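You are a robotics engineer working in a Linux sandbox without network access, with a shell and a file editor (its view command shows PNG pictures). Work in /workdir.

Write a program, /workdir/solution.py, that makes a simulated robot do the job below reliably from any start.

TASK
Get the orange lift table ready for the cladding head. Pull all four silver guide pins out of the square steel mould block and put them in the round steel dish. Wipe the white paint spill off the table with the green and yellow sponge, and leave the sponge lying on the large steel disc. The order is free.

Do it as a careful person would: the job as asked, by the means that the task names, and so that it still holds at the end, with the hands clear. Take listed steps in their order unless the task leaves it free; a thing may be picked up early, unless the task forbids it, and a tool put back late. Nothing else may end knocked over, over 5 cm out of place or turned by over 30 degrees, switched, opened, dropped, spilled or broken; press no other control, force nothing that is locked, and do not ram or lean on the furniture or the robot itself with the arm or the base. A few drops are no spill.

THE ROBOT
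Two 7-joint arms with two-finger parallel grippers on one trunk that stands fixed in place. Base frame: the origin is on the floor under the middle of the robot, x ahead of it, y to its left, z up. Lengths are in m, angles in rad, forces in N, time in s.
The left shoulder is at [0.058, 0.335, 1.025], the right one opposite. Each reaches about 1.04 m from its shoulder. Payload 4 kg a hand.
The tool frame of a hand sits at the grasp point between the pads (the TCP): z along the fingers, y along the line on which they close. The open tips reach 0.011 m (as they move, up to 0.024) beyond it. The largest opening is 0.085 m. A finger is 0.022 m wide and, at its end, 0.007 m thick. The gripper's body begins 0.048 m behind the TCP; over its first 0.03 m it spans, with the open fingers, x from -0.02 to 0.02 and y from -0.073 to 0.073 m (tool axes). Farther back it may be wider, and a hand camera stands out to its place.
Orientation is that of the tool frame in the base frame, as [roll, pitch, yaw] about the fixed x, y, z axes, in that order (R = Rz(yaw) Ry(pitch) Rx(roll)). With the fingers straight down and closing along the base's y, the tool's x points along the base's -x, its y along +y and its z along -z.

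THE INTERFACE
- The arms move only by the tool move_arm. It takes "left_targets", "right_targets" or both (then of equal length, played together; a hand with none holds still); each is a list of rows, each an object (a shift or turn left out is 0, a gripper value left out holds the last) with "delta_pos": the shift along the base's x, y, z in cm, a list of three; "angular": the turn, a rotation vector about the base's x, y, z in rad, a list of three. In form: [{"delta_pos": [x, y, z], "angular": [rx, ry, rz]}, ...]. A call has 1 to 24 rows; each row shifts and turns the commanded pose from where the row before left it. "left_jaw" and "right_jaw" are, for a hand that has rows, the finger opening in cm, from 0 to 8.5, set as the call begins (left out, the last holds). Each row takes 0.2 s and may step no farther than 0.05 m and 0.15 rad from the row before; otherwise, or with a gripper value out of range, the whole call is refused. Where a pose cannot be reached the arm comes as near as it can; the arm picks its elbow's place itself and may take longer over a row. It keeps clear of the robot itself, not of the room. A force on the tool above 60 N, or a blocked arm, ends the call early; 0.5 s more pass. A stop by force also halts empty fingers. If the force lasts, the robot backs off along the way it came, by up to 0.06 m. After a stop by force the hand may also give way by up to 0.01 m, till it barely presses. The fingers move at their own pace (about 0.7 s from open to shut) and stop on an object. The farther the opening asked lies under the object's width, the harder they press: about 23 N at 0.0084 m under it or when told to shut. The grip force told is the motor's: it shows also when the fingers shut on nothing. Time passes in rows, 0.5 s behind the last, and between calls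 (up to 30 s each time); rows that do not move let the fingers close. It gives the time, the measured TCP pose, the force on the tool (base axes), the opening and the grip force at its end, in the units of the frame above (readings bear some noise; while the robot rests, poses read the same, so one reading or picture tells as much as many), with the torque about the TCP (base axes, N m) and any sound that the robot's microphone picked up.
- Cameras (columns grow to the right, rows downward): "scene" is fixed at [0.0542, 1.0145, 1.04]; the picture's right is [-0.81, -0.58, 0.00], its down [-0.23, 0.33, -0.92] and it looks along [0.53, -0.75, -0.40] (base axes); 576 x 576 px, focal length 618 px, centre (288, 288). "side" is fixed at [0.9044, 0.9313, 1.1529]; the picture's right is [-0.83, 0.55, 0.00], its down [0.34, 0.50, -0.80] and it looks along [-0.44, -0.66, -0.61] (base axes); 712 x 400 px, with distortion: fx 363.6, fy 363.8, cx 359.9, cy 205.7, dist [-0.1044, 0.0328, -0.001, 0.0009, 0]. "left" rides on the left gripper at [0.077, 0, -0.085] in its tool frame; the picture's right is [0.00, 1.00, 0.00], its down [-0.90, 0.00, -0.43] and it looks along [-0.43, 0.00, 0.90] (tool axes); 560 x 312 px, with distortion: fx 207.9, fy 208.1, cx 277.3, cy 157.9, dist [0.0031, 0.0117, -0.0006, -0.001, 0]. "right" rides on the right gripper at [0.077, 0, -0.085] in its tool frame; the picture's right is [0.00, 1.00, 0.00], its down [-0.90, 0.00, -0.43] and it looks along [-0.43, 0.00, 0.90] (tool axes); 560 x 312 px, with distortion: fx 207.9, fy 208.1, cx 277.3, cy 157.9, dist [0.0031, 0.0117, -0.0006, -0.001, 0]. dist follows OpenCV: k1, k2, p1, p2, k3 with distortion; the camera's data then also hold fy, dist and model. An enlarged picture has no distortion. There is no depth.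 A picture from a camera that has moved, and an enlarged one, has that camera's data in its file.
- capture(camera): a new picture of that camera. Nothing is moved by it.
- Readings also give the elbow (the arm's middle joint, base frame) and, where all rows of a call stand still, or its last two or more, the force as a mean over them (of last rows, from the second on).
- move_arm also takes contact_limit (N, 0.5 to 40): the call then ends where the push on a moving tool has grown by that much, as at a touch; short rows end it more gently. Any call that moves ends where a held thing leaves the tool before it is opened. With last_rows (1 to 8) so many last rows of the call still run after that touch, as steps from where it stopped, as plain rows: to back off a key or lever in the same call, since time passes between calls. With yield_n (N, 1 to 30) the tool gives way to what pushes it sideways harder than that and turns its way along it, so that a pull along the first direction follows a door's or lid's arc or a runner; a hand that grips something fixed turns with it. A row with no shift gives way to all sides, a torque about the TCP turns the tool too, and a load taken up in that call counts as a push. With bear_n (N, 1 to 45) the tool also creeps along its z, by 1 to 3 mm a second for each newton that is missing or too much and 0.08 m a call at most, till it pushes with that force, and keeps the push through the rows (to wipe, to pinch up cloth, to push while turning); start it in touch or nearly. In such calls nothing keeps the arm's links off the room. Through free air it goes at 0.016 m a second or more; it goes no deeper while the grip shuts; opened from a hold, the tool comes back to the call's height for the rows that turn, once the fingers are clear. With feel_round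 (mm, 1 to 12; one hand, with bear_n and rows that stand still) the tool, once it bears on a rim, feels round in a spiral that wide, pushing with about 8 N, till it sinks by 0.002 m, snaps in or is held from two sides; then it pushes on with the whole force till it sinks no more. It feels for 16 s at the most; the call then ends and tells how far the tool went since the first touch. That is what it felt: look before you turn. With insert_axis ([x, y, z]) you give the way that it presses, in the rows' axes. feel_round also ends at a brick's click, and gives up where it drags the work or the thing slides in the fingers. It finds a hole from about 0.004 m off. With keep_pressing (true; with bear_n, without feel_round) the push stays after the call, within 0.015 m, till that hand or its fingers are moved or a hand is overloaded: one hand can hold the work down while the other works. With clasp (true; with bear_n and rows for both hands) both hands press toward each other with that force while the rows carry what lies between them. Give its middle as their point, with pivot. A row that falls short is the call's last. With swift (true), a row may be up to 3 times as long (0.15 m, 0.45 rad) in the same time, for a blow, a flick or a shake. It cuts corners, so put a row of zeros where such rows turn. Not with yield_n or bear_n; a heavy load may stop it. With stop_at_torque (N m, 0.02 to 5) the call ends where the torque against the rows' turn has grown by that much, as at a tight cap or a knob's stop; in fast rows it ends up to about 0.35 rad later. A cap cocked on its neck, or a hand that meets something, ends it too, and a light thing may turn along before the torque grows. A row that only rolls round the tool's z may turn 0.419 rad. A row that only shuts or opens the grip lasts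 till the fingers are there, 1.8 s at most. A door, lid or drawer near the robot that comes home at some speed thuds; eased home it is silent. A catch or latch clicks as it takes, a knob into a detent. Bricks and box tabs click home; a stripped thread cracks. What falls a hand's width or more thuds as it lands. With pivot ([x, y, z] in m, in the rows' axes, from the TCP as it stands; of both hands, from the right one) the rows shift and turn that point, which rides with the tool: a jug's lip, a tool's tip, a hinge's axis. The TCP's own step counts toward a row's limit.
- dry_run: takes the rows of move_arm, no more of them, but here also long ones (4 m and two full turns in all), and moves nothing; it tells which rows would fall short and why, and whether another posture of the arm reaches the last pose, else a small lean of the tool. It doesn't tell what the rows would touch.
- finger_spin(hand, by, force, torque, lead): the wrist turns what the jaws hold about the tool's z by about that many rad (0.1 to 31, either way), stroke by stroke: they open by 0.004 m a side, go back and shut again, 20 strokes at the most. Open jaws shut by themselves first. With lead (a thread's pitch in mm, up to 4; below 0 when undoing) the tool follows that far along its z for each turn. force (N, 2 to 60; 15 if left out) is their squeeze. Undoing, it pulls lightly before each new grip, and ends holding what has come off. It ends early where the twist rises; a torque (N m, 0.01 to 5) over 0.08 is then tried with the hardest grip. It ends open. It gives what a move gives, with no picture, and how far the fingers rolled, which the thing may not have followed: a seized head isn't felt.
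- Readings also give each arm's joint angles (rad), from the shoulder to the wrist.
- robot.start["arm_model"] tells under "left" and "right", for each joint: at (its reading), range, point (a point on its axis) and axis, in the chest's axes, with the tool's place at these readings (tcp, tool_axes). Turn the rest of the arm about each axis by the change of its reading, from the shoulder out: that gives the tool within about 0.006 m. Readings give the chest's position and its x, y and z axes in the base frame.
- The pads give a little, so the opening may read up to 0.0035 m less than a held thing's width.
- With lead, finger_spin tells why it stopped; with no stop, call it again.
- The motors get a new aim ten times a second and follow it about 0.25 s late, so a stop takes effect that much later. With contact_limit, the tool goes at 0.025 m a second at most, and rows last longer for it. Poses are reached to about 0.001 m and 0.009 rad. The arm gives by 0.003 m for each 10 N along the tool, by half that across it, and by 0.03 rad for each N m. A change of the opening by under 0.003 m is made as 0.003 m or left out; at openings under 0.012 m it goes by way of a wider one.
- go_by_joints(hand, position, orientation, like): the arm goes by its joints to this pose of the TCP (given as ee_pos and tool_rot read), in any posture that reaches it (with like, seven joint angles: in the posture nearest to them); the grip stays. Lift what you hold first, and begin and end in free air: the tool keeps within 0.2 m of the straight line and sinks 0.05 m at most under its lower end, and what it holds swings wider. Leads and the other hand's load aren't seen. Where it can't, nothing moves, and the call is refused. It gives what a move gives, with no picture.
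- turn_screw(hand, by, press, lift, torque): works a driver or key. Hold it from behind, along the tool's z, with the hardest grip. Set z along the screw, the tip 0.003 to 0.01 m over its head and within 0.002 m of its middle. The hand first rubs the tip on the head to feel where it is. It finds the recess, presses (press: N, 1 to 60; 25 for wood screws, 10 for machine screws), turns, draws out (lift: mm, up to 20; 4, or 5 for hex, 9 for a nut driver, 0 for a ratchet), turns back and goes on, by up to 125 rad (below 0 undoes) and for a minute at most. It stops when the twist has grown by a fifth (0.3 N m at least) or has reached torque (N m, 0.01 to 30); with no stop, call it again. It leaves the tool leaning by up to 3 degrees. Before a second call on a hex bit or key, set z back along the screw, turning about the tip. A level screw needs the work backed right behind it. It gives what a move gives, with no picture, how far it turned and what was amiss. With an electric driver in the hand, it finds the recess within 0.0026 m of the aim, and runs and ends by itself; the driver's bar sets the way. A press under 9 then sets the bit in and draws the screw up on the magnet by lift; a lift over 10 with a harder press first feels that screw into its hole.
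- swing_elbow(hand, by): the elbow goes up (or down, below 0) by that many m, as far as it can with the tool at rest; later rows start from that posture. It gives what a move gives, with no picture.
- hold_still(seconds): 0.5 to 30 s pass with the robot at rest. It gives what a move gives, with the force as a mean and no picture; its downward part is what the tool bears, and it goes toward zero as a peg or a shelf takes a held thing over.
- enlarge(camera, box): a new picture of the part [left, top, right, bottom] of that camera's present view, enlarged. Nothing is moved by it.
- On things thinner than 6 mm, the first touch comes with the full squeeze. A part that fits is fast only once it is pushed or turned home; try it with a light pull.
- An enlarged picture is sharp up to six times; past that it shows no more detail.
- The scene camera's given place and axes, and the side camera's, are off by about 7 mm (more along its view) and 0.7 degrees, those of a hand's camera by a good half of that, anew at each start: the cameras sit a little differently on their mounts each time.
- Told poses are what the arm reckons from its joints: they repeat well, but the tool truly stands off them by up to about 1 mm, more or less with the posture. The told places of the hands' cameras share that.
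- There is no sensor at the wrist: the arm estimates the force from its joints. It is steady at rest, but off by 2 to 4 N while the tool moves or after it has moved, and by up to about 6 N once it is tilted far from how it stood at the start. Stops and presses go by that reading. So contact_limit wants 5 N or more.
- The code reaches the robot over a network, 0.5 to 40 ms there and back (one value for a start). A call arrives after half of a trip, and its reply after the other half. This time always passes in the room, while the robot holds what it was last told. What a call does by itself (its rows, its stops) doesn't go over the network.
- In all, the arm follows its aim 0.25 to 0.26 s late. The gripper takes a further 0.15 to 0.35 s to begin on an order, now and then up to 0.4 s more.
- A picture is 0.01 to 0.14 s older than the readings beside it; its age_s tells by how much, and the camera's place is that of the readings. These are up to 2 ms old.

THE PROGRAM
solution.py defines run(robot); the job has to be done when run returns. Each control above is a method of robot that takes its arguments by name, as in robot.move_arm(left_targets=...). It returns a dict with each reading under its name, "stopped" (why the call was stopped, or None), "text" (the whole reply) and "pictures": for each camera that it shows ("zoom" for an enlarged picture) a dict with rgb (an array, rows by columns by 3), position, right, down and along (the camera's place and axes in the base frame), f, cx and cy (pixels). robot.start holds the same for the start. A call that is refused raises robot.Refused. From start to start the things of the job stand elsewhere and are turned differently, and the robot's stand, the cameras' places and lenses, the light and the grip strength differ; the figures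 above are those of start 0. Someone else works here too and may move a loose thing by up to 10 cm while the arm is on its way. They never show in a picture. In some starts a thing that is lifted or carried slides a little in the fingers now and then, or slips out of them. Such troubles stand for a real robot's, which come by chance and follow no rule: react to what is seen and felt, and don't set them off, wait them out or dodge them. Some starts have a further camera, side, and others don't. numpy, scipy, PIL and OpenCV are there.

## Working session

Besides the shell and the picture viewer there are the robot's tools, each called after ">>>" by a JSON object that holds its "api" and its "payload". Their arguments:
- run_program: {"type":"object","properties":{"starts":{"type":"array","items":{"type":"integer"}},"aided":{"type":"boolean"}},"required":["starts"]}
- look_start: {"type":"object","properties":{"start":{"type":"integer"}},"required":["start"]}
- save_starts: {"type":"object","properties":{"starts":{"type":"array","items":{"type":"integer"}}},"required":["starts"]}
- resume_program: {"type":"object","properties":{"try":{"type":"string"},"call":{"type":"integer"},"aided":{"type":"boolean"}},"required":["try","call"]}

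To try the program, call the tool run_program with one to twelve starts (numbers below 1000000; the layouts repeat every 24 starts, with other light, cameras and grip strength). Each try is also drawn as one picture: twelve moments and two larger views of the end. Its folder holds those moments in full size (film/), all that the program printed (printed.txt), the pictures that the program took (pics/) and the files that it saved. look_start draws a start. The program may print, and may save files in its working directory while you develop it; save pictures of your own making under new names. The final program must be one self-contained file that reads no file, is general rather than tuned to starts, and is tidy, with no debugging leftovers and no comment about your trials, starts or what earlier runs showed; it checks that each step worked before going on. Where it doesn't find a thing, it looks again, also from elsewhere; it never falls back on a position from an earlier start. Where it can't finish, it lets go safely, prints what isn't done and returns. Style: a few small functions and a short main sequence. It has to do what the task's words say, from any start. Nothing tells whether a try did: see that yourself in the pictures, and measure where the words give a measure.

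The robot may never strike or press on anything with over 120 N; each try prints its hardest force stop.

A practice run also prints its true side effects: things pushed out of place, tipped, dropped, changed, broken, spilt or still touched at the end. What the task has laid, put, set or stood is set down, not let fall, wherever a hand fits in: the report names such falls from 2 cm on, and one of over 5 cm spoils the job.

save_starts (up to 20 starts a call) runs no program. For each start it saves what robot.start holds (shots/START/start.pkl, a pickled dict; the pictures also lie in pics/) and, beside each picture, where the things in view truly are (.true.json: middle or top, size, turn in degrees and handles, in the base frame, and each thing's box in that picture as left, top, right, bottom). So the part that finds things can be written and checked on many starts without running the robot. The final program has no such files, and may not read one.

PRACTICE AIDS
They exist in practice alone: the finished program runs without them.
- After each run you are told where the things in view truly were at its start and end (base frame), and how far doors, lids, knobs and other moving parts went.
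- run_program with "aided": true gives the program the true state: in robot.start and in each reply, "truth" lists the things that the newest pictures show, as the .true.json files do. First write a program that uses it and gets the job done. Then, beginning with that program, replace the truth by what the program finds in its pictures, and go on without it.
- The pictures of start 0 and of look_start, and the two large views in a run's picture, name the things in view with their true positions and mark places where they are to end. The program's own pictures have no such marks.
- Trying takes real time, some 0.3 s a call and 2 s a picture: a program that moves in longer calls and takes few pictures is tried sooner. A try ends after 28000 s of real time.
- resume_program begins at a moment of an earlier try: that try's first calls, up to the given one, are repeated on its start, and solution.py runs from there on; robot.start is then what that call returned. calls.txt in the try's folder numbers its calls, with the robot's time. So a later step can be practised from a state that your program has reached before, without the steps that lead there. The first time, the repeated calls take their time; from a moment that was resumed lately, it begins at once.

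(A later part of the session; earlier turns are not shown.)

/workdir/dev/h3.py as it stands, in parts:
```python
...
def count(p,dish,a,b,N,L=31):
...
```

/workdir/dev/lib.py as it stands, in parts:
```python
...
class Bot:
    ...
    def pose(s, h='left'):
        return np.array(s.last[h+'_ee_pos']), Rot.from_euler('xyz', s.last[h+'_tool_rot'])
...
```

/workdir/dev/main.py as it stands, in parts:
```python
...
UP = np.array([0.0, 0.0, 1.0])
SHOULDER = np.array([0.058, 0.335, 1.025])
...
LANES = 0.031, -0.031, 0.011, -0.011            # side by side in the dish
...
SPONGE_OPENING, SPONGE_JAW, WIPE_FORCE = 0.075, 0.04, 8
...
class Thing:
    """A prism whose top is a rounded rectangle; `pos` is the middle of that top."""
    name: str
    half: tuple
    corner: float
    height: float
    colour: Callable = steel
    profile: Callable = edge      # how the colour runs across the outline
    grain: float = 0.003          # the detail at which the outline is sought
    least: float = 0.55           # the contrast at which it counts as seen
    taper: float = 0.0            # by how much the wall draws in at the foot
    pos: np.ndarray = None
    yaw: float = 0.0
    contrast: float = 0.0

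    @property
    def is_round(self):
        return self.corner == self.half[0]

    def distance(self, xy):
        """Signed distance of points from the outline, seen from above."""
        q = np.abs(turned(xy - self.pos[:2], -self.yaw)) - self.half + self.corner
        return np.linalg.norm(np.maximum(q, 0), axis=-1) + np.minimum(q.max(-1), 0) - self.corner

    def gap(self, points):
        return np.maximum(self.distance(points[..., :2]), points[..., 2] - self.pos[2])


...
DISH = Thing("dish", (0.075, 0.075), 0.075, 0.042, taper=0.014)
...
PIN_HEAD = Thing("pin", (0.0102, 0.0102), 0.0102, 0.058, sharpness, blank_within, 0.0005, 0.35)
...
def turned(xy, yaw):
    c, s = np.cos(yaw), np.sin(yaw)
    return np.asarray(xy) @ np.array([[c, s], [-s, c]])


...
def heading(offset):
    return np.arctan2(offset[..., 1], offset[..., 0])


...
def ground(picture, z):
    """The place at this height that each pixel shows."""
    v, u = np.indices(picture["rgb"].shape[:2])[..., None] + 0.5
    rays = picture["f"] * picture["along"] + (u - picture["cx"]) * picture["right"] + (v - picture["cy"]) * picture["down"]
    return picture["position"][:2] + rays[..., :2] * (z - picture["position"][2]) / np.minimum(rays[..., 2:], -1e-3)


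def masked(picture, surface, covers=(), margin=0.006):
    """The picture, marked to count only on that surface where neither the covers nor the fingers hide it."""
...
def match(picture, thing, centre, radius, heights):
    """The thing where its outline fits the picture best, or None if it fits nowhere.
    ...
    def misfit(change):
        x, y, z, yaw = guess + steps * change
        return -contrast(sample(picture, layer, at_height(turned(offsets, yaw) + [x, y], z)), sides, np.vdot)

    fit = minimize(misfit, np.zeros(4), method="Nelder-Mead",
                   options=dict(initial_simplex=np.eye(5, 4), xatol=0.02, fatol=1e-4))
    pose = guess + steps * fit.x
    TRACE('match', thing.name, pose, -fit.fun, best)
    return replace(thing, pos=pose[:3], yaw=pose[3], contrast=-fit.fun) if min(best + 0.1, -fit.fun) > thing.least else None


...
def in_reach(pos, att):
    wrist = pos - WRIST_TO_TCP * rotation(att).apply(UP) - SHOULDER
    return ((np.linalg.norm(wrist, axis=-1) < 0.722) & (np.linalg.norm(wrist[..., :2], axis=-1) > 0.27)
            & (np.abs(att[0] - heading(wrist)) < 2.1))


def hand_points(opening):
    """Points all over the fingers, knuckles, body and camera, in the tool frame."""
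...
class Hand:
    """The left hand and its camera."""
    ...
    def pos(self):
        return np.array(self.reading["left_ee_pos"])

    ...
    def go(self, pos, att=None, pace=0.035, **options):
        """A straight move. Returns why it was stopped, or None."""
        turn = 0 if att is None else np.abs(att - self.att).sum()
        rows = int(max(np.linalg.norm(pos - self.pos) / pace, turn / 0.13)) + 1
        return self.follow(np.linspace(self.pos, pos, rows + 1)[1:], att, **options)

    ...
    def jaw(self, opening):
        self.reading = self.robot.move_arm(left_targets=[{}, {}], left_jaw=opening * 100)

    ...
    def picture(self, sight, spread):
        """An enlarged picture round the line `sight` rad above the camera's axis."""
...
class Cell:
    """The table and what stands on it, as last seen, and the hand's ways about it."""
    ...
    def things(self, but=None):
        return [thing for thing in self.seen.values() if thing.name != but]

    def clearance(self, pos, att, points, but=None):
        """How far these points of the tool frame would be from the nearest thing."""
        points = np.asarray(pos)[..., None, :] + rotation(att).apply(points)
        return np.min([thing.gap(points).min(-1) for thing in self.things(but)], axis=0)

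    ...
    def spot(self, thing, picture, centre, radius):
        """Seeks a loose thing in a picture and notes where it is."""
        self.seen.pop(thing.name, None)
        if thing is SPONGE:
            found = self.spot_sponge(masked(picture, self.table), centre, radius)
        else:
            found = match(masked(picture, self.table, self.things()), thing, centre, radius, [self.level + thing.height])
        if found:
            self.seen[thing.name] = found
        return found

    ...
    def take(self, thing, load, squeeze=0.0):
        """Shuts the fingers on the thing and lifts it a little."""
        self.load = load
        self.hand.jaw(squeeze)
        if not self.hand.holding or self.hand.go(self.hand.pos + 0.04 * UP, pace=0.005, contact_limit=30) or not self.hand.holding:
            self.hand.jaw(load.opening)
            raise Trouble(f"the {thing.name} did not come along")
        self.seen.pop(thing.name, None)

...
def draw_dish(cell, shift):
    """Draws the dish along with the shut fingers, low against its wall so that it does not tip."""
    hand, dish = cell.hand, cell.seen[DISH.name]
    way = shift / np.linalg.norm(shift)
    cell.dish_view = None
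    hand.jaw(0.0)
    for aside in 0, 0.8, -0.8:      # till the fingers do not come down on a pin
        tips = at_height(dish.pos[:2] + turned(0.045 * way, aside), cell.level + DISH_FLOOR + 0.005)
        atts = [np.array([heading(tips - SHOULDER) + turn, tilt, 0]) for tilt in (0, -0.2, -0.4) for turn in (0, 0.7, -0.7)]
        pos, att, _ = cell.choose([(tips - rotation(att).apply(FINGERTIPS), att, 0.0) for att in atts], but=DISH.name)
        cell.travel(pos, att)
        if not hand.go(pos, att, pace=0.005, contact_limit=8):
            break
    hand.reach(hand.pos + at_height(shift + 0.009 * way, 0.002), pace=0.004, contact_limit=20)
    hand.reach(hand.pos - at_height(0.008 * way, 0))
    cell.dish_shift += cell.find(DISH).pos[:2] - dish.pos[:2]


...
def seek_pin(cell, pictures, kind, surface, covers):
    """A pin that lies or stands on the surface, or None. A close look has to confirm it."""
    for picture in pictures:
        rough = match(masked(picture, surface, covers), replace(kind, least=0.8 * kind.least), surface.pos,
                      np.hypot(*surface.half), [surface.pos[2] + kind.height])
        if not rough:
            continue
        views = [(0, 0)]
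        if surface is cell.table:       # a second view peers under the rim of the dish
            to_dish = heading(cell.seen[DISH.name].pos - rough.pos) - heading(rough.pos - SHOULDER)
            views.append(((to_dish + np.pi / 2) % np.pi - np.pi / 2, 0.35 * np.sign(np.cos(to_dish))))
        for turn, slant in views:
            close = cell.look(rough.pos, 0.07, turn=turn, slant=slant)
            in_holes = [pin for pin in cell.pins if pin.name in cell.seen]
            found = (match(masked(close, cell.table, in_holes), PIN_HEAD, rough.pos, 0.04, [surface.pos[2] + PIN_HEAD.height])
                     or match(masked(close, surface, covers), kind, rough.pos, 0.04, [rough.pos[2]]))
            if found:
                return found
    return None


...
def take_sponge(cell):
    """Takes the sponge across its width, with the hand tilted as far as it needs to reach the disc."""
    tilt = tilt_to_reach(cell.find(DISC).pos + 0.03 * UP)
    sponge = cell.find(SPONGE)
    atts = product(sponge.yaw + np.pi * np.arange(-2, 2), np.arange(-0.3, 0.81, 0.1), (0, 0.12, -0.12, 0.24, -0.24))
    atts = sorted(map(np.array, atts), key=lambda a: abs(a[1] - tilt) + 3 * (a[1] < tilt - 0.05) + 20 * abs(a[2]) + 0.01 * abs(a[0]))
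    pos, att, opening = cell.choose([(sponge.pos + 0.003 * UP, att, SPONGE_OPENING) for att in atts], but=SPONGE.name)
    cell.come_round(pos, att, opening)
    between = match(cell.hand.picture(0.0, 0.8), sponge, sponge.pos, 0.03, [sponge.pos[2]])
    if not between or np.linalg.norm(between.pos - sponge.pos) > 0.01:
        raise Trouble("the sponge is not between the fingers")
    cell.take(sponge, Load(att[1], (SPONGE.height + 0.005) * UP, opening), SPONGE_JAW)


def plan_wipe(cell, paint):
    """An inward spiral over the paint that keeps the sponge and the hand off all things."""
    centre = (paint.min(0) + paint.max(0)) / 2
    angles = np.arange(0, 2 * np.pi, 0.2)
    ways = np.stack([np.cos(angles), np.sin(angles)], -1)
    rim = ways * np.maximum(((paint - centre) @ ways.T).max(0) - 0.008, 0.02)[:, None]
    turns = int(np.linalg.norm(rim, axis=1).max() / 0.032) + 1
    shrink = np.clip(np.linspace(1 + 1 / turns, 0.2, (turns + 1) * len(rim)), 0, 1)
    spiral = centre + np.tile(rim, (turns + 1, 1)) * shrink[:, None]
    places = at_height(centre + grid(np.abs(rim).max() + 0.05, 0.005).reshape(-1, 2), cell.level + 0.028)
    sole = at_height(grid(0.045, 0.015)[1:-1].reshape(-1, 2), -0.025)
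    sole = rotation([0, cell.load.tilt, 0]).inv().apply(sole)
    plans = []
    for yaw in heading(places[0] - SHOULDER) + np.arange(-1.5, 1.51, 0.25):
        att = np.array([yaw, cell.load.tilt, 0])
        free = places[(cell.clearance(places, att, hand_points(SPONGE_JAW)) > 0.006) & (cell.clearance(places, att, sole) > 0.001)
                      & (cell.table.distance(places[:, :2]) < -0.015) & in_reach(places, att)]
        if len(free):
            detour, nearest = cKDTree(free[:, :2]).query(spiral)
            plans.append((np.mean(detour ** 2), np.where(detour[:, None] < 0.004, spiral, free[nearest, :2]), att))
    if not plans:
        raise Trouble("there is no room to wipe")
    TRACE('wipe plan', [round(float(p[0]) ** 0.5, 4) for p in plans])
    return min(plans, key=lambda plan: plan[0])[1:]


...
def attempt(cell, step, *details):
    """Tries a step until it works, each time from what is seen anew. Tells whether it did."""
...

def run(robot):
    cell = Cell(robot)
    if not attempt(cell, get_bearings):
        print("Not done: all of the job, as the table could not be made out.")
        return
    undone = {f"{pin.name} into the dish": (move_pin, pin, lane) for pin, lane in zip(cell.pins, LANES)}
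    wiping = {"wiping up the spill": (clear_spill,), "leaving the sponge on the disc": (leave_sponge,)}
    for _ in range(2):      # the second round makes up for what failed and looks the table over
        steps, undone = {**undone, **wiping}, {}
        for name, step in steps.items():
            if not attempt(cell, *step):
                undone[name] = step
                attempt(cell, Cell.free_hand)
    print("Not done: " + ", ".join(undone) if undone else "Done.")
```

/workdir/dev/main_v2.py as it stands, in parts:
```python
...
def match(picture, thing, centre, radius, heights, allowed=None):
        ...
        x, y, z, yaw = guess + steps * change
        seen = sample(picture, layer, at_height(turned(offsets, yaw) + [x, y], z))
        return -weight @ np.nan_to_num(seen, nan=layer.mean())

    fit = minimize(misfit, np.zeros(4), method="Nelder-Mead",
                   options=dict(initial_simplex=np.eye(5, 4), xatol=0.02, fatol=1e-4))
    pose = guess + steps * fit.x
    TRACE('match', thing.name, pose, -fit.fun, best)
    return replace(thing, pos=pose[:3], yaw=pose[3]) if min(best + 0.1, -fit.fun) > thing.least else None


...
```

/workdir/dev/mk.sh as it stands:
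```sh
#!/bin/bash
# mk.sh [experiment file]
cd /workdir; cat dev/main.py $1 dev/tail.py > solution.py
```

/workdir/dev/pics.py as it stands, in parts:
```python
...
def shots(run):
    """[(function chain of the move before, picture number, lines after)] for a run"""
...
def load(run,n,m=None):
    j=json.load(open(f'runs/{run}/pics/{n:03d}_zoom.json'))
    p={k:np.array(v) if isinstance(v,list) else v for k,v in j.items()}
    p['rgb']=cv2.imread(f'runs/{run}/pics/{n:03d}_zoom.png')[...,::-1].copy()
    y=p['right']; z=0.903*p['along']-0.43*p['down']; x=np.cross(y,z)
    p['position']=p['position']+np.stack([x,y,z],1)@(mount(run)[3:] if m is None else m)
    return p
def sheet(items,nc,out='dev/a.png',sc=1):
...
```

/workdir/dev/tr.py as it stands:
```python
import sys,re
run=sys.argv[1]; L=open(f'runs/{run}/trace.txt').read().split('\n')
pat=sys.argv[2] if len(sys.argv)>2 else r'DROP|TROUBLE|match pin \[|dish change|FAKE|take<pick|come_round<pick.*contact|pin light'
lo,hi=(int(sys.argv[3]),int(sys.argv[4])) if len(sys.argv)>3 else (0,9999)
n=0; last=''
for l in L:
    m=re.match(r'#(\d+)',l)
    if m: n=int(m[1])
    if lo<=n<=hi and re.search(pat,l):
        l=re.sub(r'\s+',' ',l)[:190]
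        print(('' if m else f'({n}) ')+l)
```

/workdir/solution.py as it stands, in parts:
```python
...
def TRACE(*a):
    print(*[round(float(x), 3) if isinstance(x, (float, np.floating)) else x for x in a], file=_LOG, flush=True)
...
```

```bash
cd /workdir; python3 - <<'E'
s=open('dev/main.py').read()
def rep(a,b):
    global s
    assert s.count(a)==1,(s.count(a),a)
    s=s.replace(a,b)
rep('''    rays = picture["f"] * picture["along"] + (u - picture["cx"]) * picture["right"] + (v - picture["cy"]) * picture["down"]
''','''    rays = (picture["f"] * picture["along"] + (u - picture["cx"]) * picture["right"]
            + (v - picture["cy"]) * picture["down"])
''')
rep('''    return replace(thing, pos=pose[:3], yaw=pose[3], contrast=-fit.fun) if min(best + 0.1, -fit.fun) > thing.least else None
''','''    return replace(thing, pos=pose[:3], yaw=pose[3]) if min(best + 0.1, -fit.fun) > thing.least else None
''')
rep('''    yaw: float = 0.0
    contrast: float = 0.0
''','''    yaw: float = 0.0
''')
rep('''            found = match(masked(picture, self.table, self.things()), thing, centre, radius, [self.level + thing.height])
''','''            picture = masked(picture, self.table, self.things())
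            found = match(picture, thing, centre, radius, [self.level + thing.height])
''')
rep('''        self.load = load
        self.hand.jaw(squeeze)
        if not self.hand.holding or self.hand.go(self.hand.pos + 0.04 * UP, pace=0.005, contact_limit=30) or not self.hand.holding:
            self.hand.jaw(load.opening)
''','''        self.load = load
        self.hand.jaw(squeeze)
        stopped = self.hand.holding and self.hand.go(self.hand.pos + 0.04 * UP, pace=0.005, contact_limit=30)
        if stopped or not self.hand.holding:
            self.hand.jaw(load.opening)
''')
rep('''        atts = [np.array([heading(tips - SHOULDER) + turn, tilt, 0]) for tilt in (0, -0.2, -0.4) for turn in (0, 0.7, -0.7)]
''','''        atts = [np.array([heading(tips - SHOULDER) + turn, tilt, 0])
                for tilt, turn in product((0, -0.2, -0.4), (0, 0.7, -0.7))]
''')
rep('''            in_holes = [pin for pin in cell.pins if pin.name in cell.seen]
            found = (match(masked(close, cell.table, in_holes), PIN_HEAD, rough.pos, 0.04, [surface.pos[2] + PIN_HEAD.height])
''','''            between_pins = masked(close, cell.table, [pin for pin in cell.pins if pin.name in cell.seen])
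            found = (match(between_pins, PIN_HEAD, rough.pos, 0.04, [surface.pos[2] + PIN_HEAD.height])
''')
rep('''    atts = sorted(map(np.array, atts), key=lambda a: abs(a[1] - tilt) + 3 * (a[1] < tilt - 0.05) + 20 * abs(a[2]) + 0.01 * abs(a[0]))
''','''    atts = sorted(map(np.array, atts),
                  key=lambda a: abs(a[1] - tilt) + 3 * (a[1] < tilt - 0.05) + 20 * abs(a[2]) + 0.01 * abs(a[0]))
''')
rep('''        free = places[(cell.clearance(places, att, hand_points(SPONGE_JAW)) > 0.006) & (cell.clearance(places, att, sole) > 0.001)
                      & (cell.table.distance(places[:, :2]) < -0.015) & in_reach(places, att)]
''','''        free = places[(cell.clearance(places, att, hand_points(SPONGE_JAW)) > 0.006) & in_reach(places, att)
                      & (cell.clearance(places, att, sole) > 0.001) & (cell.table.distance(places[:, :2]) < -0.015)]
''')
a=s.index('def run(robot):')
s=s[:a]+'''def finish(cell, step, *details):
    """Like `attempt`, but a step that keeps failing ends with the hand empty and clear."""
    done = attempt(cell, step, *details)
    if not done:
        attempt(cell, Cell.free_hand)
    return done


def run(robot):
    cell = Cell(robot)
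    if not attempt(cell, get_bearings):
        print("Not done: all of the job, as the table could not be made out.")
        return
    left = list(zip(cell.pins, LANES))
    for _ in range(2):      # the second round makes up for what failed and looks the table over
        left = [(pin, lane) for pin, lane in left if not finish(cell, move_pin, pin, lane)]
        results = {"wiping up the spill": finish(cell, clear_spill),
                   "leaving the sponge on the disc": finish(cell, leave_sponge)}
    undone = [f"{pin.name} into the dish" for pin, _ in left] + [part for part, done in results.items() if not done]
    print("Not done: " + ", ".join(undone) if undone else "Done.")
'''
open('dev/main.py','w').write(s)
E
awk 'length>120 {print FILENAME":"FNR": "length": "$0}' dev/main.py; grep -n "\.contrast" dev/main.py
python3 - <<'E'
import ast,re
src=open('/workdir/dev/main.py').read(); t=ast.parse(src)
names=[n.name for n in ast.walk(t) if isinstance(n,(ast.FunctionDef,ast.ClassDef))]
for n in t.body:
    if isinstance(n,ast.Assign):
        names+= [x.id for x in ast.walk(n.targets[0]) if isinstance(x,ast.Name)]
    if isinstance(n,(ast.Import,ast.ImportFrom)): names+=[a.asname or a.name for a in n.names]
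print([n for n in names if len(re.findall(r'\b'+n+r'\b',src))<2])
print(sorted([(n.end_lineno-n.lineno+1,n.name) for n in ast.walk(t) if isinstance(n,ast.FunctionDef)])[::-1][:8], len([n for n in ast.walk(t) if isinstance(n,ast.FunctionDef)]))
E
cat > dev/x6.py <<'E'

# ---- experiment: a thing is elsewhere than the last look told (as if moved on the way), sponge let go
_plain = run
def run(robot):
    import inspect
    rng = np.random.default_rng(int(robot.start['left_ee_pos'][0] * 1e4) + int(robot.start['pictures']['left']['rgb'].sum()) % 1000)
    st = dict(done=set(), plan=None)
    find, follow, take = Cell.find, Hand.follow, Cell.take
    def find2(self, thing, **view):
        t = find(self, thing, **view)
        caller = inspect.stack()[1].function
        key = (caller, thing.name)
        if key in (('move_pin', 'dish'), ('take_sponge', 'sponge'), ('leave_sponge', 'disc')) and key not in st['done'] and rng.random() < (0.4 if thing is DISH else 0.8):
            for _ in range(40):
                d = turned([rng.uniform(0.02, 0.1), 0], rng.uniform(0, 6.28))
                if self.table.distance(t.pos[:2] + d) < -0.05 and all(o.distance(t.pos[:2] + d) > t.half[0] for o in self.things(t.name)):
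                    t = self.seen[thing.name] = replace(t, pos=t.pos + [*d, 0]); st['done'].add(key)
                    print('FAKEMOVE', key, d); TRACE('FAKEMOVE', key, d); break
        return t
    def take2(self, thing, load, squeeze=0.0):
        take(self, thing, load, squeeze)
        if thing.name == 'sponge' and 'slip' not in st['done'] and rng.random() < 0.5:
            st['done'].add('slip'); st['plan'] = rng.uniform(0.02, 0.6)
    def follow2(self, points, att=None, **options):
        if st['plan'] and self.holding and not options:
            run_ = np.cumsum(np.linalg.norm(np.diff([self.pos, *points], axis=0), axis=1))
            if run_[-1] < st['plan']: st['plan'] -= run_[-1]
            else:
                part = st['plan'] / run_[-1]; st['plan'] = None
                self.go(self.pos + part * (points[-1] - self.pos), None if att is None else self.att + part * (att - self.att))
                self.jaw(0.085); self.jaw(0.085)
                TRACE('DROP at', self.pos)
                return 'sponge let go'
        return follow(self, points, att, **options)
    Cell.find, Hand.follow, Cell.take = find2, follow2, take2
    _plain(robot)
E
dev/mk.sh dev/x6.py; python3 -m py_compile solution.py
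```

```text
['OPEN']
[(30, 'match'), (24, 'plan_wipe'), (19, 'seek_pin'), (18, 'calibrate'), (17, 'draw_dish'), (16, 'find_fallen_pin'), (14, 'lower'), (14, 'find')] 87
```

>>> {"api": "run_program", "payload": {"starts": [144,147,148,150,151,152,153,155], "aided": true}}

```text
start 144: the program ran to its end; ended at 440 s after 224 calls; force stops 0; side effects: none; picture: runs/023_start144/film.png
truly, at the start (base frame, m): guide pin middle [0.571, 0.312, 0.564], turned -135.0 degrees; steel parts dish middle [0.348, 0.144, 0.536], turned -51.0 degrees; guide pin middle [0.466, 0.196, 0.564], turned -135.0 degrees; guide pin middle [0.672, 0.221, 0.564], turned -135.0 degrees; guide pin middle [0.568, 0.105, 0.564], turned -135.0 degrees; sponge middle [0.67, 0.586, 0.531]; large steel disc middle [0.775, 0.359, 0.526], turned -56.0 degrees; mould block middle [0.569, 0.209, 0.54], turned -132.0 degrees; lift table top middle [0.599, 0.256, 0.507], slid to -0.0 (shut -0.16, open 0.16)
truly, at the end (base frame, m): guide pin middle [0.358, 0.166, 0.538], turned -141.0 degrees; steel parts dish middle [0.348, 0.144, 0.536], turned -51.0 degrees; guide pin middle [0.331, 0.161, 0.538], turned -132.0 degrees; guide pin middle [0.325, 0.13, 0.539], turned -122.0 degrees; guide pin middle [0.317, 0.108, 0.539], turned -126.0 degrees; sponge middle [0.778, 0.358, 0.553]; large steel disc middle [0.775, 0.359, 0.526], turned -56.0 degrees; lift table top middle [0.599, 0.256, 0.507], slid to -0.0 (shut -0.16, open 0.16); mould block middle [0.569, 0.209, 0.54], turned -132.0 degrees
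truly, parts that move: lift table top slides from -160 (shut) to 160 (open) mm: -0 at the start, -0 to -0 on the way, -0 at the end; inner lift cross arm turns from -22 (shut) to 26 (open) degrees: -0 at the start, -0 to -0 on the way, -0 at the end; outer lift cross arm turns from -22 (shut) to 26 (open) degrees: -0 at the start, -0 to -0 on the way, -0 at the end; right screen wing turns from 0 (shut) to 47 (open) degrees: -0 at the start, -0 to -0 on the way, -0 at the end; lowering valve knob turns from 0 (shut) to 90 (open) degrees: 0 at the start, 0 to 0 on the way, 0 at the end; lift pump plunger slides from 0 (shut) to 40 (open) mm: -0 at the start, -0 to -0 on the way, -0 at the end; far outer jack crank turns from 0 (shut) to 1080 (open) degrees: -0 at the start, -0 to -0 on the way, -0 at the end; left screen wing turns from 0 (shut) to 25 (open) degrees: 0 at the start, 0 to 0 on the way, 0 at the end
FAKEMOVE ('move_pin', 'dish') [-0.0279 -0.009 ]
move_pin: the pin 4 did not come along
FAKEMOVE ('take_sponge', 'sponge') [ 0.0112 -0.0313]
clear_spill: the sponge is not between the fingers
clear_spill: sponge let go
FAKEMOVE ('leave_sponge', 'disc') [-0.0553  0.0194]
leave_sponge: the sponge does not lie in the middle of the disc
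Done.

start 147: the program ran to its end; ended at 354 s after 189 calls; force stops 0; side effects: none; picture: runs/023_start147/film.png
truly, at the start (base frame, m): guide pin middle [0.571, 0.312, 0.564], turned -135.0 degrees; steel parts dish middle [0.346, 0.146, 0.536], turned -143.0 degrees; guide pin middle [0.466, 0.196, 0.564], turned -135.0 degrees; guide pin middle [0.672, 0.221, 0.564], turned -135.0 degrees; guide pin middle [0.568, 0.105, 0.564], turned -135.0 degrees; sponge middle [0.647, 0.384, 0.531]; large steel disc middle [0.818, 0.281, 0.526], turned -111.0 degrees; mould block middle [0.569, 0.209, 0.54], turned -132.0 degrees; lift table top middle [0.599, 0.256, 0.507], slid to -0.0 (shut -0.16, open 0.16)
truly, at the end (base frame, m): guide pin middle [0.35, 0.16, 0.538], turned -127.0 degrees; steel parts dish middle [0.346, 0.146, 0.536], turned -143.0 degrees; guide pin middle [0.358, 0.179, 0.538], turned -120.0 degrees; guide pin middle [0.333, 0.139, 0.538], turned -123.0 degrees; guide pin middle [0.324, 0.121, 0.538], turned -128.0 degrees; sponge middle [0.818, 0.282, 0.553]; large steel disc middle [0.818, 0.281, 0.526], turned -111.0 degrees; mould block middle [0.569, 0.209, 0.54], turned -132.0 degrees; lift table top middle [0.599, 0.256, 0.507], slid to -0.0 (shut -0.16, open 0.16)
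truly, parts that move: lift table top slides from -160 (shut) to 160 (open) mm: -0 at the start, -0 to -0 on the way, -0 at the end; outer lift cross arm turns from -22 (shut) to 26 (open) degrees: -0 at the start, -0 to -0 on the way, -0 at the end; right screen wing turns from 0 (shut) to 47 (open) degrees: -0 at the start, -0 to -0 on the way, -0 at the end; lowering valve knob turns from 0 (shut) to 90 (open) degrees: 0 at the start, 0 to 0 on the way, 0 at the end; left screen wing turns from 0 (shut) to 25 (open) degrees: 0 at the start, 0 to 0 on the way, 0 at the end; lift pump plunger slides from 0 (shut) to 40 (open) mm: -0 at the start, -0 to -0 on the way, -0 at the end
FAKEMOVE ('take_sponge', 'sponge') [ 0.0088 -0.0186]
clear_spill: the sponge is not between the fingers
FAKEMOVE ('leave_sponge', 'disc') [-0.0106  0.0306]
leave_sponge: the sponge does not lie in the middle of the disc
Done.

start 148: the program ran to its end; ended at 540 s after 298 calls; force stops 0; side effects: none; picture: runs/023_start148/film.png
truly, at the start (base frame, m): guide pin middle [0.571, 0.312, 0.564], turned -135.0 degrees; steel parts dish middle [0.389, 0.293, 0.536], turned -140.0 degrees; guide pin middle [0.466, 0.196, 0.564], turned -135.0 degrees; guide pin middle [0.672, 0.221, 0.564], turned -135.0 degrees; guide pin middle [0.568, 0.105, 0.564], turned -135.0 degrees; sponge middle [0.621, 0.525, 0.531]; large steel disc middle [0.8, 0.33, 0.526], turned 36.0 degrees; mould block middle [0.569, 0.209, 0.54], turned -132.0 degrees; lift table top middle [0.599, 0.256, 0.507], slid to -0.0 (shut -0.16, open 0.16)
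truly, at the end (base frame, m): guide pin middle [0.354, 0.217, 0.539], turned -114.0 degrees; steel parts dish middle [0.372, 0.26, 0.536], turned -139.0 degrees; guide pin middle [0.38, 0.292, 0.538], turned -108.0 degrees; guide pin middle [0.365, 0.251, 0.538], turned -103.0 degrees; guide pin middle [0.368, 0.273, 0.538], turned -104.0 degrees; sponge middle [0.801, 0.33, 0.553]; large steel disc middle [0.8, 0.33, 0.526], turned 36.0 degrees; lift table top middle [0.599, 0.256, 0.507], slid to -0.0 (shut -0.16, open 0.16); mould block middle [0.569, 0.209, 0.54], turned -132.0 degrees
truly, parts that move: lift table top slides from -160 (shut) to 160 (open) mm: -0 at the start, -0 to -0 on the way, -0 at the end; inner lift cross arm turns from -22 (shut) to 26 (open) degrees: -0 at the start, -0 to -0 on the way, -0 at the end; outer lift cross arm turns from -22 (shut) to 26 (open) degrees: -0 at the start, -0 to -0 on the way, -0 at the end; right screen wing turns from 0 (shut) to 47 (open) degrees: -0 at the start, -0 to -0 on the way, -0 at the end; lift pump plunger slides from 0 (shut) to 40 (open) mm: -0 at the start, -0 to -0 on the way, -0 at the end; left screen wing turns from 0 (shut) to 25 (open) degrees: 0 at the start, 0 to 0 on the way, 0 at the end; far inner jack crank turns from 0 (shut) to 1080 (open) degrees: -0 at the start, -0 to -0 on the way, -0 at the end
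FAKEMOVE ('move_pin', 'dish') [0.0238 0.0571]
move_pin: the pin is not to be seen in the dish
move_pin: the dish had to be drawn away from the pin
FAKEMOVE ('take_sponge', 'sponge') [ 0.0768 -0.0134]
clear_spill: the sponge is not between the fingers
clear_spill: sponge let go
FAKEMOVE ('leave_sponge', 'disc') [-0.0126  0.0313]
leave_sponge: the sponge does not lie in the middle of the disc
Done.

start 150: the program ran to its end; ended at 386 s after 200 calls; force stops 0; side effects: none; picture: runs/023_start150/film.png
truly, at the start (base frame, m): guide pin middle [0.571, 0.312, 0.564], turned -135.0 degrees; steel parts dish middle [0.286, 0.184, 0.536], turned -108.0 degrees; guide pin middle [0.466, 0.196, 0.564], turned -135.0 degrees; guide pin middle [0.672, 0.221, 0.564], turned -135.0 degrees; guide pin middle [0.568, 0.105, 0.564], turned -135.0 degrees; sponge middle [0.627, 0.517, 0.531]; large steel disc middle [0.802, 0.394, 0.526], turned 130.0 degrees; mould block middle [0.569, 0.209, 0.54], turned -132.0 degrees; lift table top middle [0.599, 0.256, 0.507], slid to -0.0 (shut -0.16, open 0.16)
truly, at the end (base frame, m): guide pin middle [0.287, 0.198, 0.538], turned -124.0 degrees; steel parts dish middle [0.286, 0.184, 0.536], turned -108.0 degrees; guide pin middle [0.296, 0.22, 0.538], turned -125.0 degrees; guide pin middle [0.276, 0.184, 0.544], turned -137.0 degrees; guide pin middle [0.293, 0.157, 0.538], turned -117.0 degrees; sponge middle [0.806, 0.396, 0.553]; large steel disc middle [0.802, 0.394, 0.526], turned 130.0 degrees; lift table top middle [0.599, 0.256, 0.507], slid to -0.0 (shut -0.16, open 0.16); mould block middle [0.569, 0.209, 0.54], turned -132.0 degrees
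truly, parts that move: lift table top slides from -160 (shut) to 160 (open) mm: -0 at the start, -0 to -0 on the way, -0 at the end; inner lift cross arm turns from -22 (shut) to 26 (open) degrees: -0 at the start, -0 to -0 on the way, -0 at the end; outer lift cross arm turns from -22 (shut) to 26 (open) degrees: -0 at the start, -0 to -0 on the way, -0 at the end; right screen wing turns from 0 (shut) to 47 (open) degrees: -0 at the start, -0 to -0 on the way, -0 at the end; lowering valve knob turns from 0 (shut) to 90 (open) degrees: 0 at the start, 0 to 0 on the way, 0 at the end; left screen wing turns from 0 (shut) to 25 (open) degrees: 0 at the start, 0 to 0 on the way, 0 at the end; lift ram rod slides from -80 (shut) to 160 (open) mm: -0 at the start, -0 to -0 on the way, -0 at the end; far outer jack crank turns from 0 (shut) to 1080 (open) degrees: -0 at the start, -0 to -0 on the way, -0 at the end
FAKEMOVE ('move_pin', 'dish') [0.0269 0.0012]
FAKEMOVE ('take_sponge', 'sponge') [0.074  0.0253]
clear_spill: the sponge is not between the fingers
FAKEMOVE ('leave_sponge', 'disc') [0.0252 0.039 ]
leave_sponge: the sponge does not lie in the middle of the disc
leave_sponge: the hand did not arrive
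Done.

start 151: the program ran to its end; ended at 424 s after 213 calls; force stops 0; side effects: none; picture: runs/023_start151/film.png
truly, at the start (base frame, m): guide pin middle [0.571, 0.312, 0.564], turned -135.0 degrees; steel parts dish middle [0.401, 0.055, 0.536], turned -120.0 degrees; guide pin middle [0.466, 0.196, 0.564], turned -135.0 degrees; guide pin middle [0.672, 0.221, 0.564], turned -135.0 degrees; guide pin middle [0.568, 0.105, 0.564], turned -135.0 degrees; sponge middle [0.648, 0.605, 0.531]; large steel disc middle [0.863, 0.364, 0.526], turned -144.0 degrees; mould block middle [0.569, 0.209, 0.54], turned -132.0 degrees; lift table top middle [0.599, 0.256, 0.507], slid to -0.0 (shut -0.16, open 0.16)
truly, at the end (base frame, m): guide pin middle [0.405, 0.066, 0.538], turned -129.0 degrees; steel parts dish middle [0.401, 0.055, 0.536], turned -120.0 degrees; guide pin middle [0.426, 0.092, 0.539], turned 60.0 degrees; guide pin middle [0.393, 0.05, 0.538], turned -129.0 degrees; guide pin middle [0.362, 0.026, 0.539], turned 49.0 degrees; sponge middle [0.865, 0.364, 0.553]; large steel disc middle [0.863, 0.364, 0.526], turned -144.0 degrees; lift table top middle [0.599, 0.256, 0.507], slid to -0.0 (shut -0.16, open 0.16); mould block middle [0.569, 0.209, 0.54], turned -132.0 degrees
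truly, parts that move: lift table top slides from -160 (shut) to 160 (open) mm: -0 at the start, -0 to -0 on the way, -0 at the end; inner lift cross arm turns from -22 (shut) to 26 (open) degrees: -0 at the start, -0 to -0 on the way, -0 at the end; outer lift cross arm turns from -22 (shut) to 26 (open) degrees: -0 at the start, -0 to -0 on the way, -0 at the end; right screen wing turns from 0 (shut) to 47 (open) degrees: -0 at the start, -0 to -0 on the way, -0 at the end; lowering valve knob turns from 0 (shut) to 90 (open) degrees: 0 at the start, 0 to 0 on the way, 0 at the end; far outer jack crank turns from 0 (shut) to 1080 (open) degrees: -0 at the start, -0 to -0 on the way, -0 at the end; lift pump plunger slides from 0 (shut) to 40 (open) mm: -0 at the start, -0 to -0 on the way, -0 at the end; far inner jack crank turns from 0 (shut) to 1080 (open) degrees: -0 at the start, -0 to -0 on the way, -0 at the end
FAKEMOVE ('move_pin', 'dish') [0.0161 0.0294]
FAKEMOVE ('take_sponge', 'sponge') [ 0.0242 -0.0074]
clear_spill: the sponge is not between the fingers
clear_spill: sponge let go
FAKEMOVE ('leave_sponge', 'disc') [0.0275 0.0187]
leave_sponge: the sponge does not lie in the middle of the disc
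Done.

start 152: the program ran to its end; ended at 390 s after 204 calls; force stops 0; side effects: none; picture: runs/023_start152/film.png
truly, at the start (base frame, m): guide pin middle [0.606, 0.277, 0.564], turned -135.0 degrees; steel parts dish middle [0.392, 0.235, 0.536], turned 49.0 degrees; guide pin middle [0.502, 0.161, 0.564], turned -135.0 degrees; guide pin middle [0.707, 0.186, 0.564], turned -135.0 degrees; guide pin middle [0.603, 0.07, 0.564], turned -135.0 degrees; sponge middle [0.745, 0.255, 0.531]; large steel disc middle [0.859, 0.398, 0.526], turned -87.0 degrees; mould block middle [0.605, 0.173, 0.54], turned -132.0 degrees; lift table top middle [0.635, 0.221, 0.507], slid to -0.0 (shut -0.16, open 0.16)
truly, at the end (base frame, m): guide pin middle [0.371, 0.193, 0.538], turned -114.0 degrees; steel parts dish middle [0.392, 0.235, 0.536], turned 49.0 degrees; guide pin middle [0.377, 0.241, 0.539], turned 76.0 degrees; guide pin middle [0.37, 0.214, 0.539], turned -107.0 degrees; guide pin middle [0.391, 0.26, 0.539], turned 88.0 degrees; sponge middle [0.865, 0.399, 0.553]; large steel disc middle [0.859, 0.398, 0.526], turned -87.0 degrees; lift table top middle [0.635, 0.221, 0.507], slid to -0.0 (shut -0.16, open 0.16); mould block middle [0.605, 0.173, 0.54], turned -132.0 degrees
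truly, parts that move: lift table top slides from -160 (shut) to 160 (open) mm: -0 at the start, -0 to -0 on the way, -0 at the end; inner lift cross arm turns from -22 (shut) to 26 (open) degrees: -0 at the start, -0 to -0 on the way, -0 at the end; outer lift cross arm turns from -22 (shut) to 26 (open) degrees: -0 at the start, -0 to -0 on the way, -0 at the end; right screen wing turns from 0 (shut) to 47 (open) degrees: -0 at the start, -0 to -0 on the way, -0 at the end; lift ram rod slides from -80 (shut) to 160 (open) mm: -0 at the start, -0 to -0 on the way, -0 at the end; lift pump plunger slides from 0 (shut) to 40 (open) mm: -0 at the start, -0 to -0 on the way, -0 at the end; left screen wing turns from 0 (shut) to 25 (open) degrees: 0 at the start, 0 to 0 on the way, 0 at the end
FAKEMOVE ('move_pin', 'dish') [-0.0232 -0.0449]
move_pin: the pin 3 did not come along
FAKEMOVE ('take_sponge', 'sponge') [ 0.0509 -0.0561]
clear_spill: the sponge is not between the fingers
FAKEMOVE ('leave_sponge', 'disc') [-0.0965 -0.0114]
leave_sponge: the sponge does not lie in the middle of the disc
Done.

start 153: the program ran to its end; ended at 588 s after 332 calls; force stops 0; side effects: none; picture: runs/023_start153/film.png
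truly, at the start (base frame, m): guide pin middle [0.571, 0.312, 0.564], turned -135.0 degrees; steel parts dish middle [0.315, 0.148, 0.536], turned 31.0 degrees; guide pin middle [0.466, 0.196, 0.564], turned -135.0 degrees; guide pin middle [0.672, 0.221, 0.564], turned -135.0 degrees; guide pin middle [0.568, 0.105, 0.564], turned -135.0 degrees; sponge middle [0.813, 0.484, 0.531]; large steel disc middle [0.639, 0.547, 0.526], turned -63.0 degrees; mould block middle [0.569, 0.209, 0.54], turned -132.0 degrees; lift table top middle [0.599, 0.256, 0.507], slid to -0.0 (shut -0.16, open 0.16)
truly, at the end (base frame, m): guide pin middle [0.32, 0.159, 0.538], turned -128.0 degrees; steel parts dish middle [0.313, 0.146, 0.536], turned 28.0 degrees; guide pin middle [0.329, 0.178, 0.538], turned -131.0 degrees; guide pin middle [0.302, 0.139, 0.538], turned -128.0 degrees; guide pin middle [0.277, 0.136, 0.538], turned -134.0 degrees; sponge middle [0.576, 0.511, 0.549]; large steel disc middle [0.639, 0.547, 0.526], turned -63.0 degrees; lift table top middle [0.599, 0.256, 0.507], slid to -0.0 (shut -0.16, open 0.16); mould block middle [0.569, 0.209, 0.54], turned -132.0 degrees; outer lift cross arm middle [0.614, 0.271, 0.322], turned to -0.0 degrees (shut -22.0, open 26.0); inner lift cross arm middle [0.614, 0.271, 0.322], turned to -0.0 degrees (shut -22.0, open 26.0)
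truly, parts that move: lift table top slides from -160 (shut) to 160 (open) mm: -0 at the start, -0 to -0 on the way, -0 at the end; inner lift cross arm turns from -22 (shut) to 26 (open) degrees: -0 at the start, -0 to -0 on the way, -0 at the end; outer lift cross arm turns from -22 (shut) to 26 (open) degrees: -0 at the start, -0 to -0 on the way, -0 at the end; right screen wing turns from 0 (shut) to 47 (open) degrees: -0 at the start, -0 to -0 on the way, -0 at the end; lowering valve knob turns from 0 (shut) to 90 (open) degrees: 0 at the start, 0 to 0 on the way, 0 at the end; left screen wing turns from 0 (shut) to 25 (open) degrees: 0 at the start, 0 to 0 on the way, 0 at the end; lift pump plunger slides from 0 (shut) to 40 (open) mm: -0 at the start, -0 to -0 on the way, -0 at the end; lift ram rod slides from -80 (shut) to 160 (open) mm: -0 at the start, -0 to -0 on the way, -0 at the end
FAKEMOVE ('move_pin', 'dish') [-0.0197  0.0199]
FAKEMOVE ('take_sponge', 'sponge') [ 0.0183 -0.0717]
clear_spill: the sponge is not between the fingers
clear_spill: sponge let go
FAKEMOVE ('leave_sponge', 'disc') [-0.0533 -0.0324]
leave_sponge: the sponge does not lie in the middle of the disc
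leave_sponge: the sponge is not between the fingers
leave_sponge: the sponge is not between the fingers
leave_sponge: the sponge is not between the fingers
leave_sponge: the sponge is not between the fingers
leave_sponge: the sponge is not between the fingers
leave_sponge: the sponge is not between the fingers
leave_sponge: the sponge is not between the fingers
leave_sponge: the sponge is not between the fingers
leave_sponge: the sponge is not between the fingers
leave_sponge: the sponge is not between the fingers
leave_sponge: the sponge is not between the fingers
Not done: leaving the sponge on the disc

start 155: the program ran to its end; ended at 410 s after 216 calls; force stops 0; side effects: none; picture: runs/023_start155/film.png
truly, at the start (base frame, m): guide pin middle [0.571, 0.312, 0.564], turned -135.0 degrees; steel parts dish middle [0.356, 0.126, 0.536], turned -50.0 degrees; guide pin middle [0.466, 0.196, 0.564], turned -135.0 degrees; guide pin middle [0.672, 0.221, 0.564], turned -135.0 degrees; guide pin middle [0.568, 0.105, 0.564], turned -135.0 degrees; sponge middle [0.658, 0.456, 0.531]; large steel disc middle [0.797, 0.329, 0.526], turned -178.0 degrees; mould block middle [0.569, 0.209, 0.54], turned -132.0 degrees; lift table top middle [0.599, 0.256, 0.507], slid to -0.0 (shut -0.16, open 0.16)
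truly, at the end (base frame, m): guide pin middle [0.377, 0.163, 0.539], turned 55.0 degrees; steel parts dish middle [0.355, 0.123, 0.536], turned -53.0 degrees; guide pin middle [0.349, 0.121, 0.538], turned 17.0 degrees; guide pin middle [0.339, 0.116, 0.55], turned -139.0 degrees; guide pin middle [0.307, 0.123, 0.538], turned 9.0 degrees; sponge middle [0.799, 0.328, 0.553]; large steel disc middle [0.797, 0.329, 0.526], turned -178.0 degrees; lift table top middle [0.599, 0.256, 0.507], slid to -0.0 (shut -0.16, open 0.16); mould block middle [0.569, 0.209, 0.54], turned -132.0 degrees
truly, parts that move: lift table top slides from -160 (shut) to 160 (open) mm: -0 at the start, -0 to -0 on the way, -0 at the end; inner lift cross arm turns from -22 (shut) to 26 (open) degrees: -0 at the start, -0 to -0 on the way, -0 at the end; outer lift cross arm turns from -22 (shut) to 26 (open) degrees: -0 at the start, -0 to -0 on the way, -0 at the end; right screen wing turns from 0 (shut) to 47 (open) degrees: -0 at the start, -0 to -0 on the way, -0 at the end; lift pump plunger slides from 0 (shut) to 40 (open) mm: -0 at the start, -0 to -0 on the way, -0 at the end; left screen wing turns from 0 (shut) to 25 (open) degrees: 0 at the start, 0 to 0 on the way, 0 at the end
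FAKEMOVE ('move_pin', 'dish') [-0.0434  0.0098]
clear_spill: sponge let go
FAKEMOVE ('take_sponge', 'sponge') [-0.0278 -0.0446]
clear_spill: the sponge is not between the fingers
FAKEMOVE ('leave_sponge', 'disc') [-0.0094  0.0383]
leave_sponge: the sponge does not lie in the middle of the disc
Done.
```

```bash
cd /workdir; python3 dev/tr.py 023_start153 'match sponge|TROUBLE|come_round<take_sponge.*contact|FAKE' 170 260 | cut -c1-170; python3 dev/tr.py 023_start150 '.' 0 999 | grep -B4 "did not arrive" | cut -c1-220; python3 - <<'E'
import sys; sys.path.insert(0,'dev')
from pics import *
r='023_start153'
S=[s for s in shots(r) if s[2] and 'match sponge' in s[2][0]]
sheet([(f'{n} {a[-1][-60:]}',load(r,n)['rgb']) for fn,n,a in S[-4:]],2)
E
```

```text
(172) FAKEMOVE ('leave_sponge', 'disc') [-0.0533 -0.0324]
(179) match sponge [0.576 0.5093 0.5526 0.3077] 0.834 0.774
(179) match sponge [0.5747 0.5093 0.5682 0.2827] 0.787 0.742
(183) TROUBLE leave_sponge the sponge does not lie in the middle of the disc
(185) match sponge [0.5763 0.5092 0.5549 0.3113] 0.863 0.787
(185) match sponge [0.5763 0.5095 0.5462 0.3322] 0.837 0.788
(191) match sponge [0.5762 0.5095 0.5558 0.3226] 0.855 0.786
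(191) match sponge [0.5762 0.5097 0.5462 0.3528] 0.822 0.774
#194 393.8 follow2<come_round<take_sponge 23 {'contact_limit': 12} [0.577, 0.5075, 0.5491] [-3.02, 0.201, 0.353] F [-0.6, -0.2, 0.8] w 0.075 0.1 J [-0.4, 1.4, -0.4, 1.1, 
(195) match sponge [0.5552 0.4978 0.5462 2.0409] 0.327 0.308
(195) TROUBLE leave_sponge the sponge is not between the fingers
(200) match sponge [0.5764 0.5094 0.5564 0.3106] 0.854 0.787
(200) match sponge [0.5764 0.5098 0.5462 0.3498] 0.821 0.774
(206) match sponge [0.5765 0.5097 0.5568 0.3153] 0.857 0.794
(206) match sponge [0.5764 0.5103 0.5462 0.3492] 0.819 0.775
#209 422.3 follow2<come_round<take_sponge 22 {'contact_limit': 12} [0.5768, 0.5098, 0.5497] [-2.897, 0.298, 0.349] F [1.9, -2.0, 1.1] w 0.075 0.0 J [-0.4, 1.5, -0.4, 0.9,
(210) match sponge [0.563 0.5098 0.5462 2.174 ] 0.305 0.283
(210) TROUBLE leave_sponge the sponge is not between the fingers
(213) match sponge [0.5763 0.5094 0.5562 0.309 ] 0.847 0.773
(213) match sponge [0.5763 0.5096 0.5462 0.35 ] 0.821 0.775
(219) match sponge [0.5765 0.5088 0.5568 0.3119] 0.851 0.777
(219) match sponge [0.5766 0.5093 0.5462 0.3351] 0.821 0.775
#222 438.4 follow2<come_round<take_sponge 22 {'contact_limit': 12} [0.5764, 0.5094, 0.5486] [-2.906, 0.298, 0.332] F [0.5, -1.0, 2.2] w 0.075 0.1 J [-0.4, 1.5, -0.4, 0.9,
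(223) match sponge [0.5625 0.5102 0.5462 2.1695] 0.305 0.284
(223) TROUBLE leave_sponge the sponge is not between the fingers
(226) match sponge [0.5765 0.5091 0.5564 0.3047] 0.859 0.789
(226) match sponge [0.5764 0.5095 0.5462 0.3346] 0.828 0.783
(232) match sponge [0.5764 0.5093 0.5561 0.3123] 0.851 0.783
(232) match sponge [0.5765 0.5096 0.5462 0.3425] 0.823 0.776
#235 454.8 follow2<come_round<take_sponge 23 {'contact_limit': 12} [0.577, 0.5093, 0.5486] [-2.897, 0.3, 0.337] F [0.6, -1.5, 3.3] w 0.075 0.1 J [-0.4, 1.5, -0.4, 0.9, 0.
(236) match sponge [0.5626 0.51 0.5462 2.1716] 0.305 0.285
(236) TROUBLE leave_sponge the sponge is not between the fingers
(239) match sponge [0.5758 0.5095 0.5565 0.3004] 0.851 0.78
(239) match sponge [0.5757 0.5099 0.5462 0.339 ] 0.823 0.777
(245) match sponge [0.5761 0.5093 0.5566 0.3015] 0.858 0.786
(245) match sponge [0.5762 0.5095 0.5462 0.3417] 0.826 0.781
#248 471.0 follow2<come_round<take_sponge 22 {'contact_limit': 12} [0.5759, 0.5089, 0.549] [-2.901, 0.297, 0.338] F [0.6, -1.9, -0.6] w 0.075 0.1 J [-0.4, 1.5, -0.4, 0.9,
(249) match sponge [0.5641 0.5104 0.5462 2.1708] 0.304 0.286
(249) TROUBLE leave_sponge the sponge is not between the fingers
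(254) match sponge [0.5767 0.5098 0.5563 0.3096] 0.849 0.781
(254) match sponge [0.5766 0.51 0.5462 0.3492] 0.82 0.774
(260) match sponge [0.5764 0.5093 0.5565 0.303 ] 0.858 0.782
(260) match sponge [0.5765 0.5094 0.5462 0.3375] 0.826 0.78
#182 349.9 follow2<lower<set_down 9 {'contact_limit': 6} [0.8039, 0.3963, 0.5781] [-3.138, -0.309, 0.08] F [-0.8, -2.2, 1.1] w 0.042 6.1 J [-0.2, 1.5, -0.3, 0.8, 0.4, 0.6, -0.2] stopped in r
#183 351.0 follow2<lower<set_down 3 {'contact_limit': 6} [0.8031, 0.3961, 0.573] [-3.138, -0.309, 0.082] F [-0.1, -2.8, 6.1] w 0.042 7.2 J [-0.2, 1.5, -0.3, 0.8, 0.4, 0.6, -0.2] 
#184 353.5 jaw<set_down<leave_sponge 2 {'left_jaw': 7.5} [0.8044, 0.3964, 0.5755] [-3.136, -0.314, 0.08] F [-0.5, -2.4, -1.1] w 0.076 0.1 J [-0.2, 1.5, -0.3, 0.8, 0.4, 0.6, -0.2] 
#185 355.0 follow2<rise<set_down 5 [0.7995, 0.3955, 0.6501] [-3.138, -0.297, 0.08] F [-1.0, -1.3, -2.0] w 0.076 0.1 J [-0.2, 1.3, -0.3, 0.9, 0.4, 0.6, -0.2] 
(185) TROUBLE leave_sponge the hand did not arrive
```

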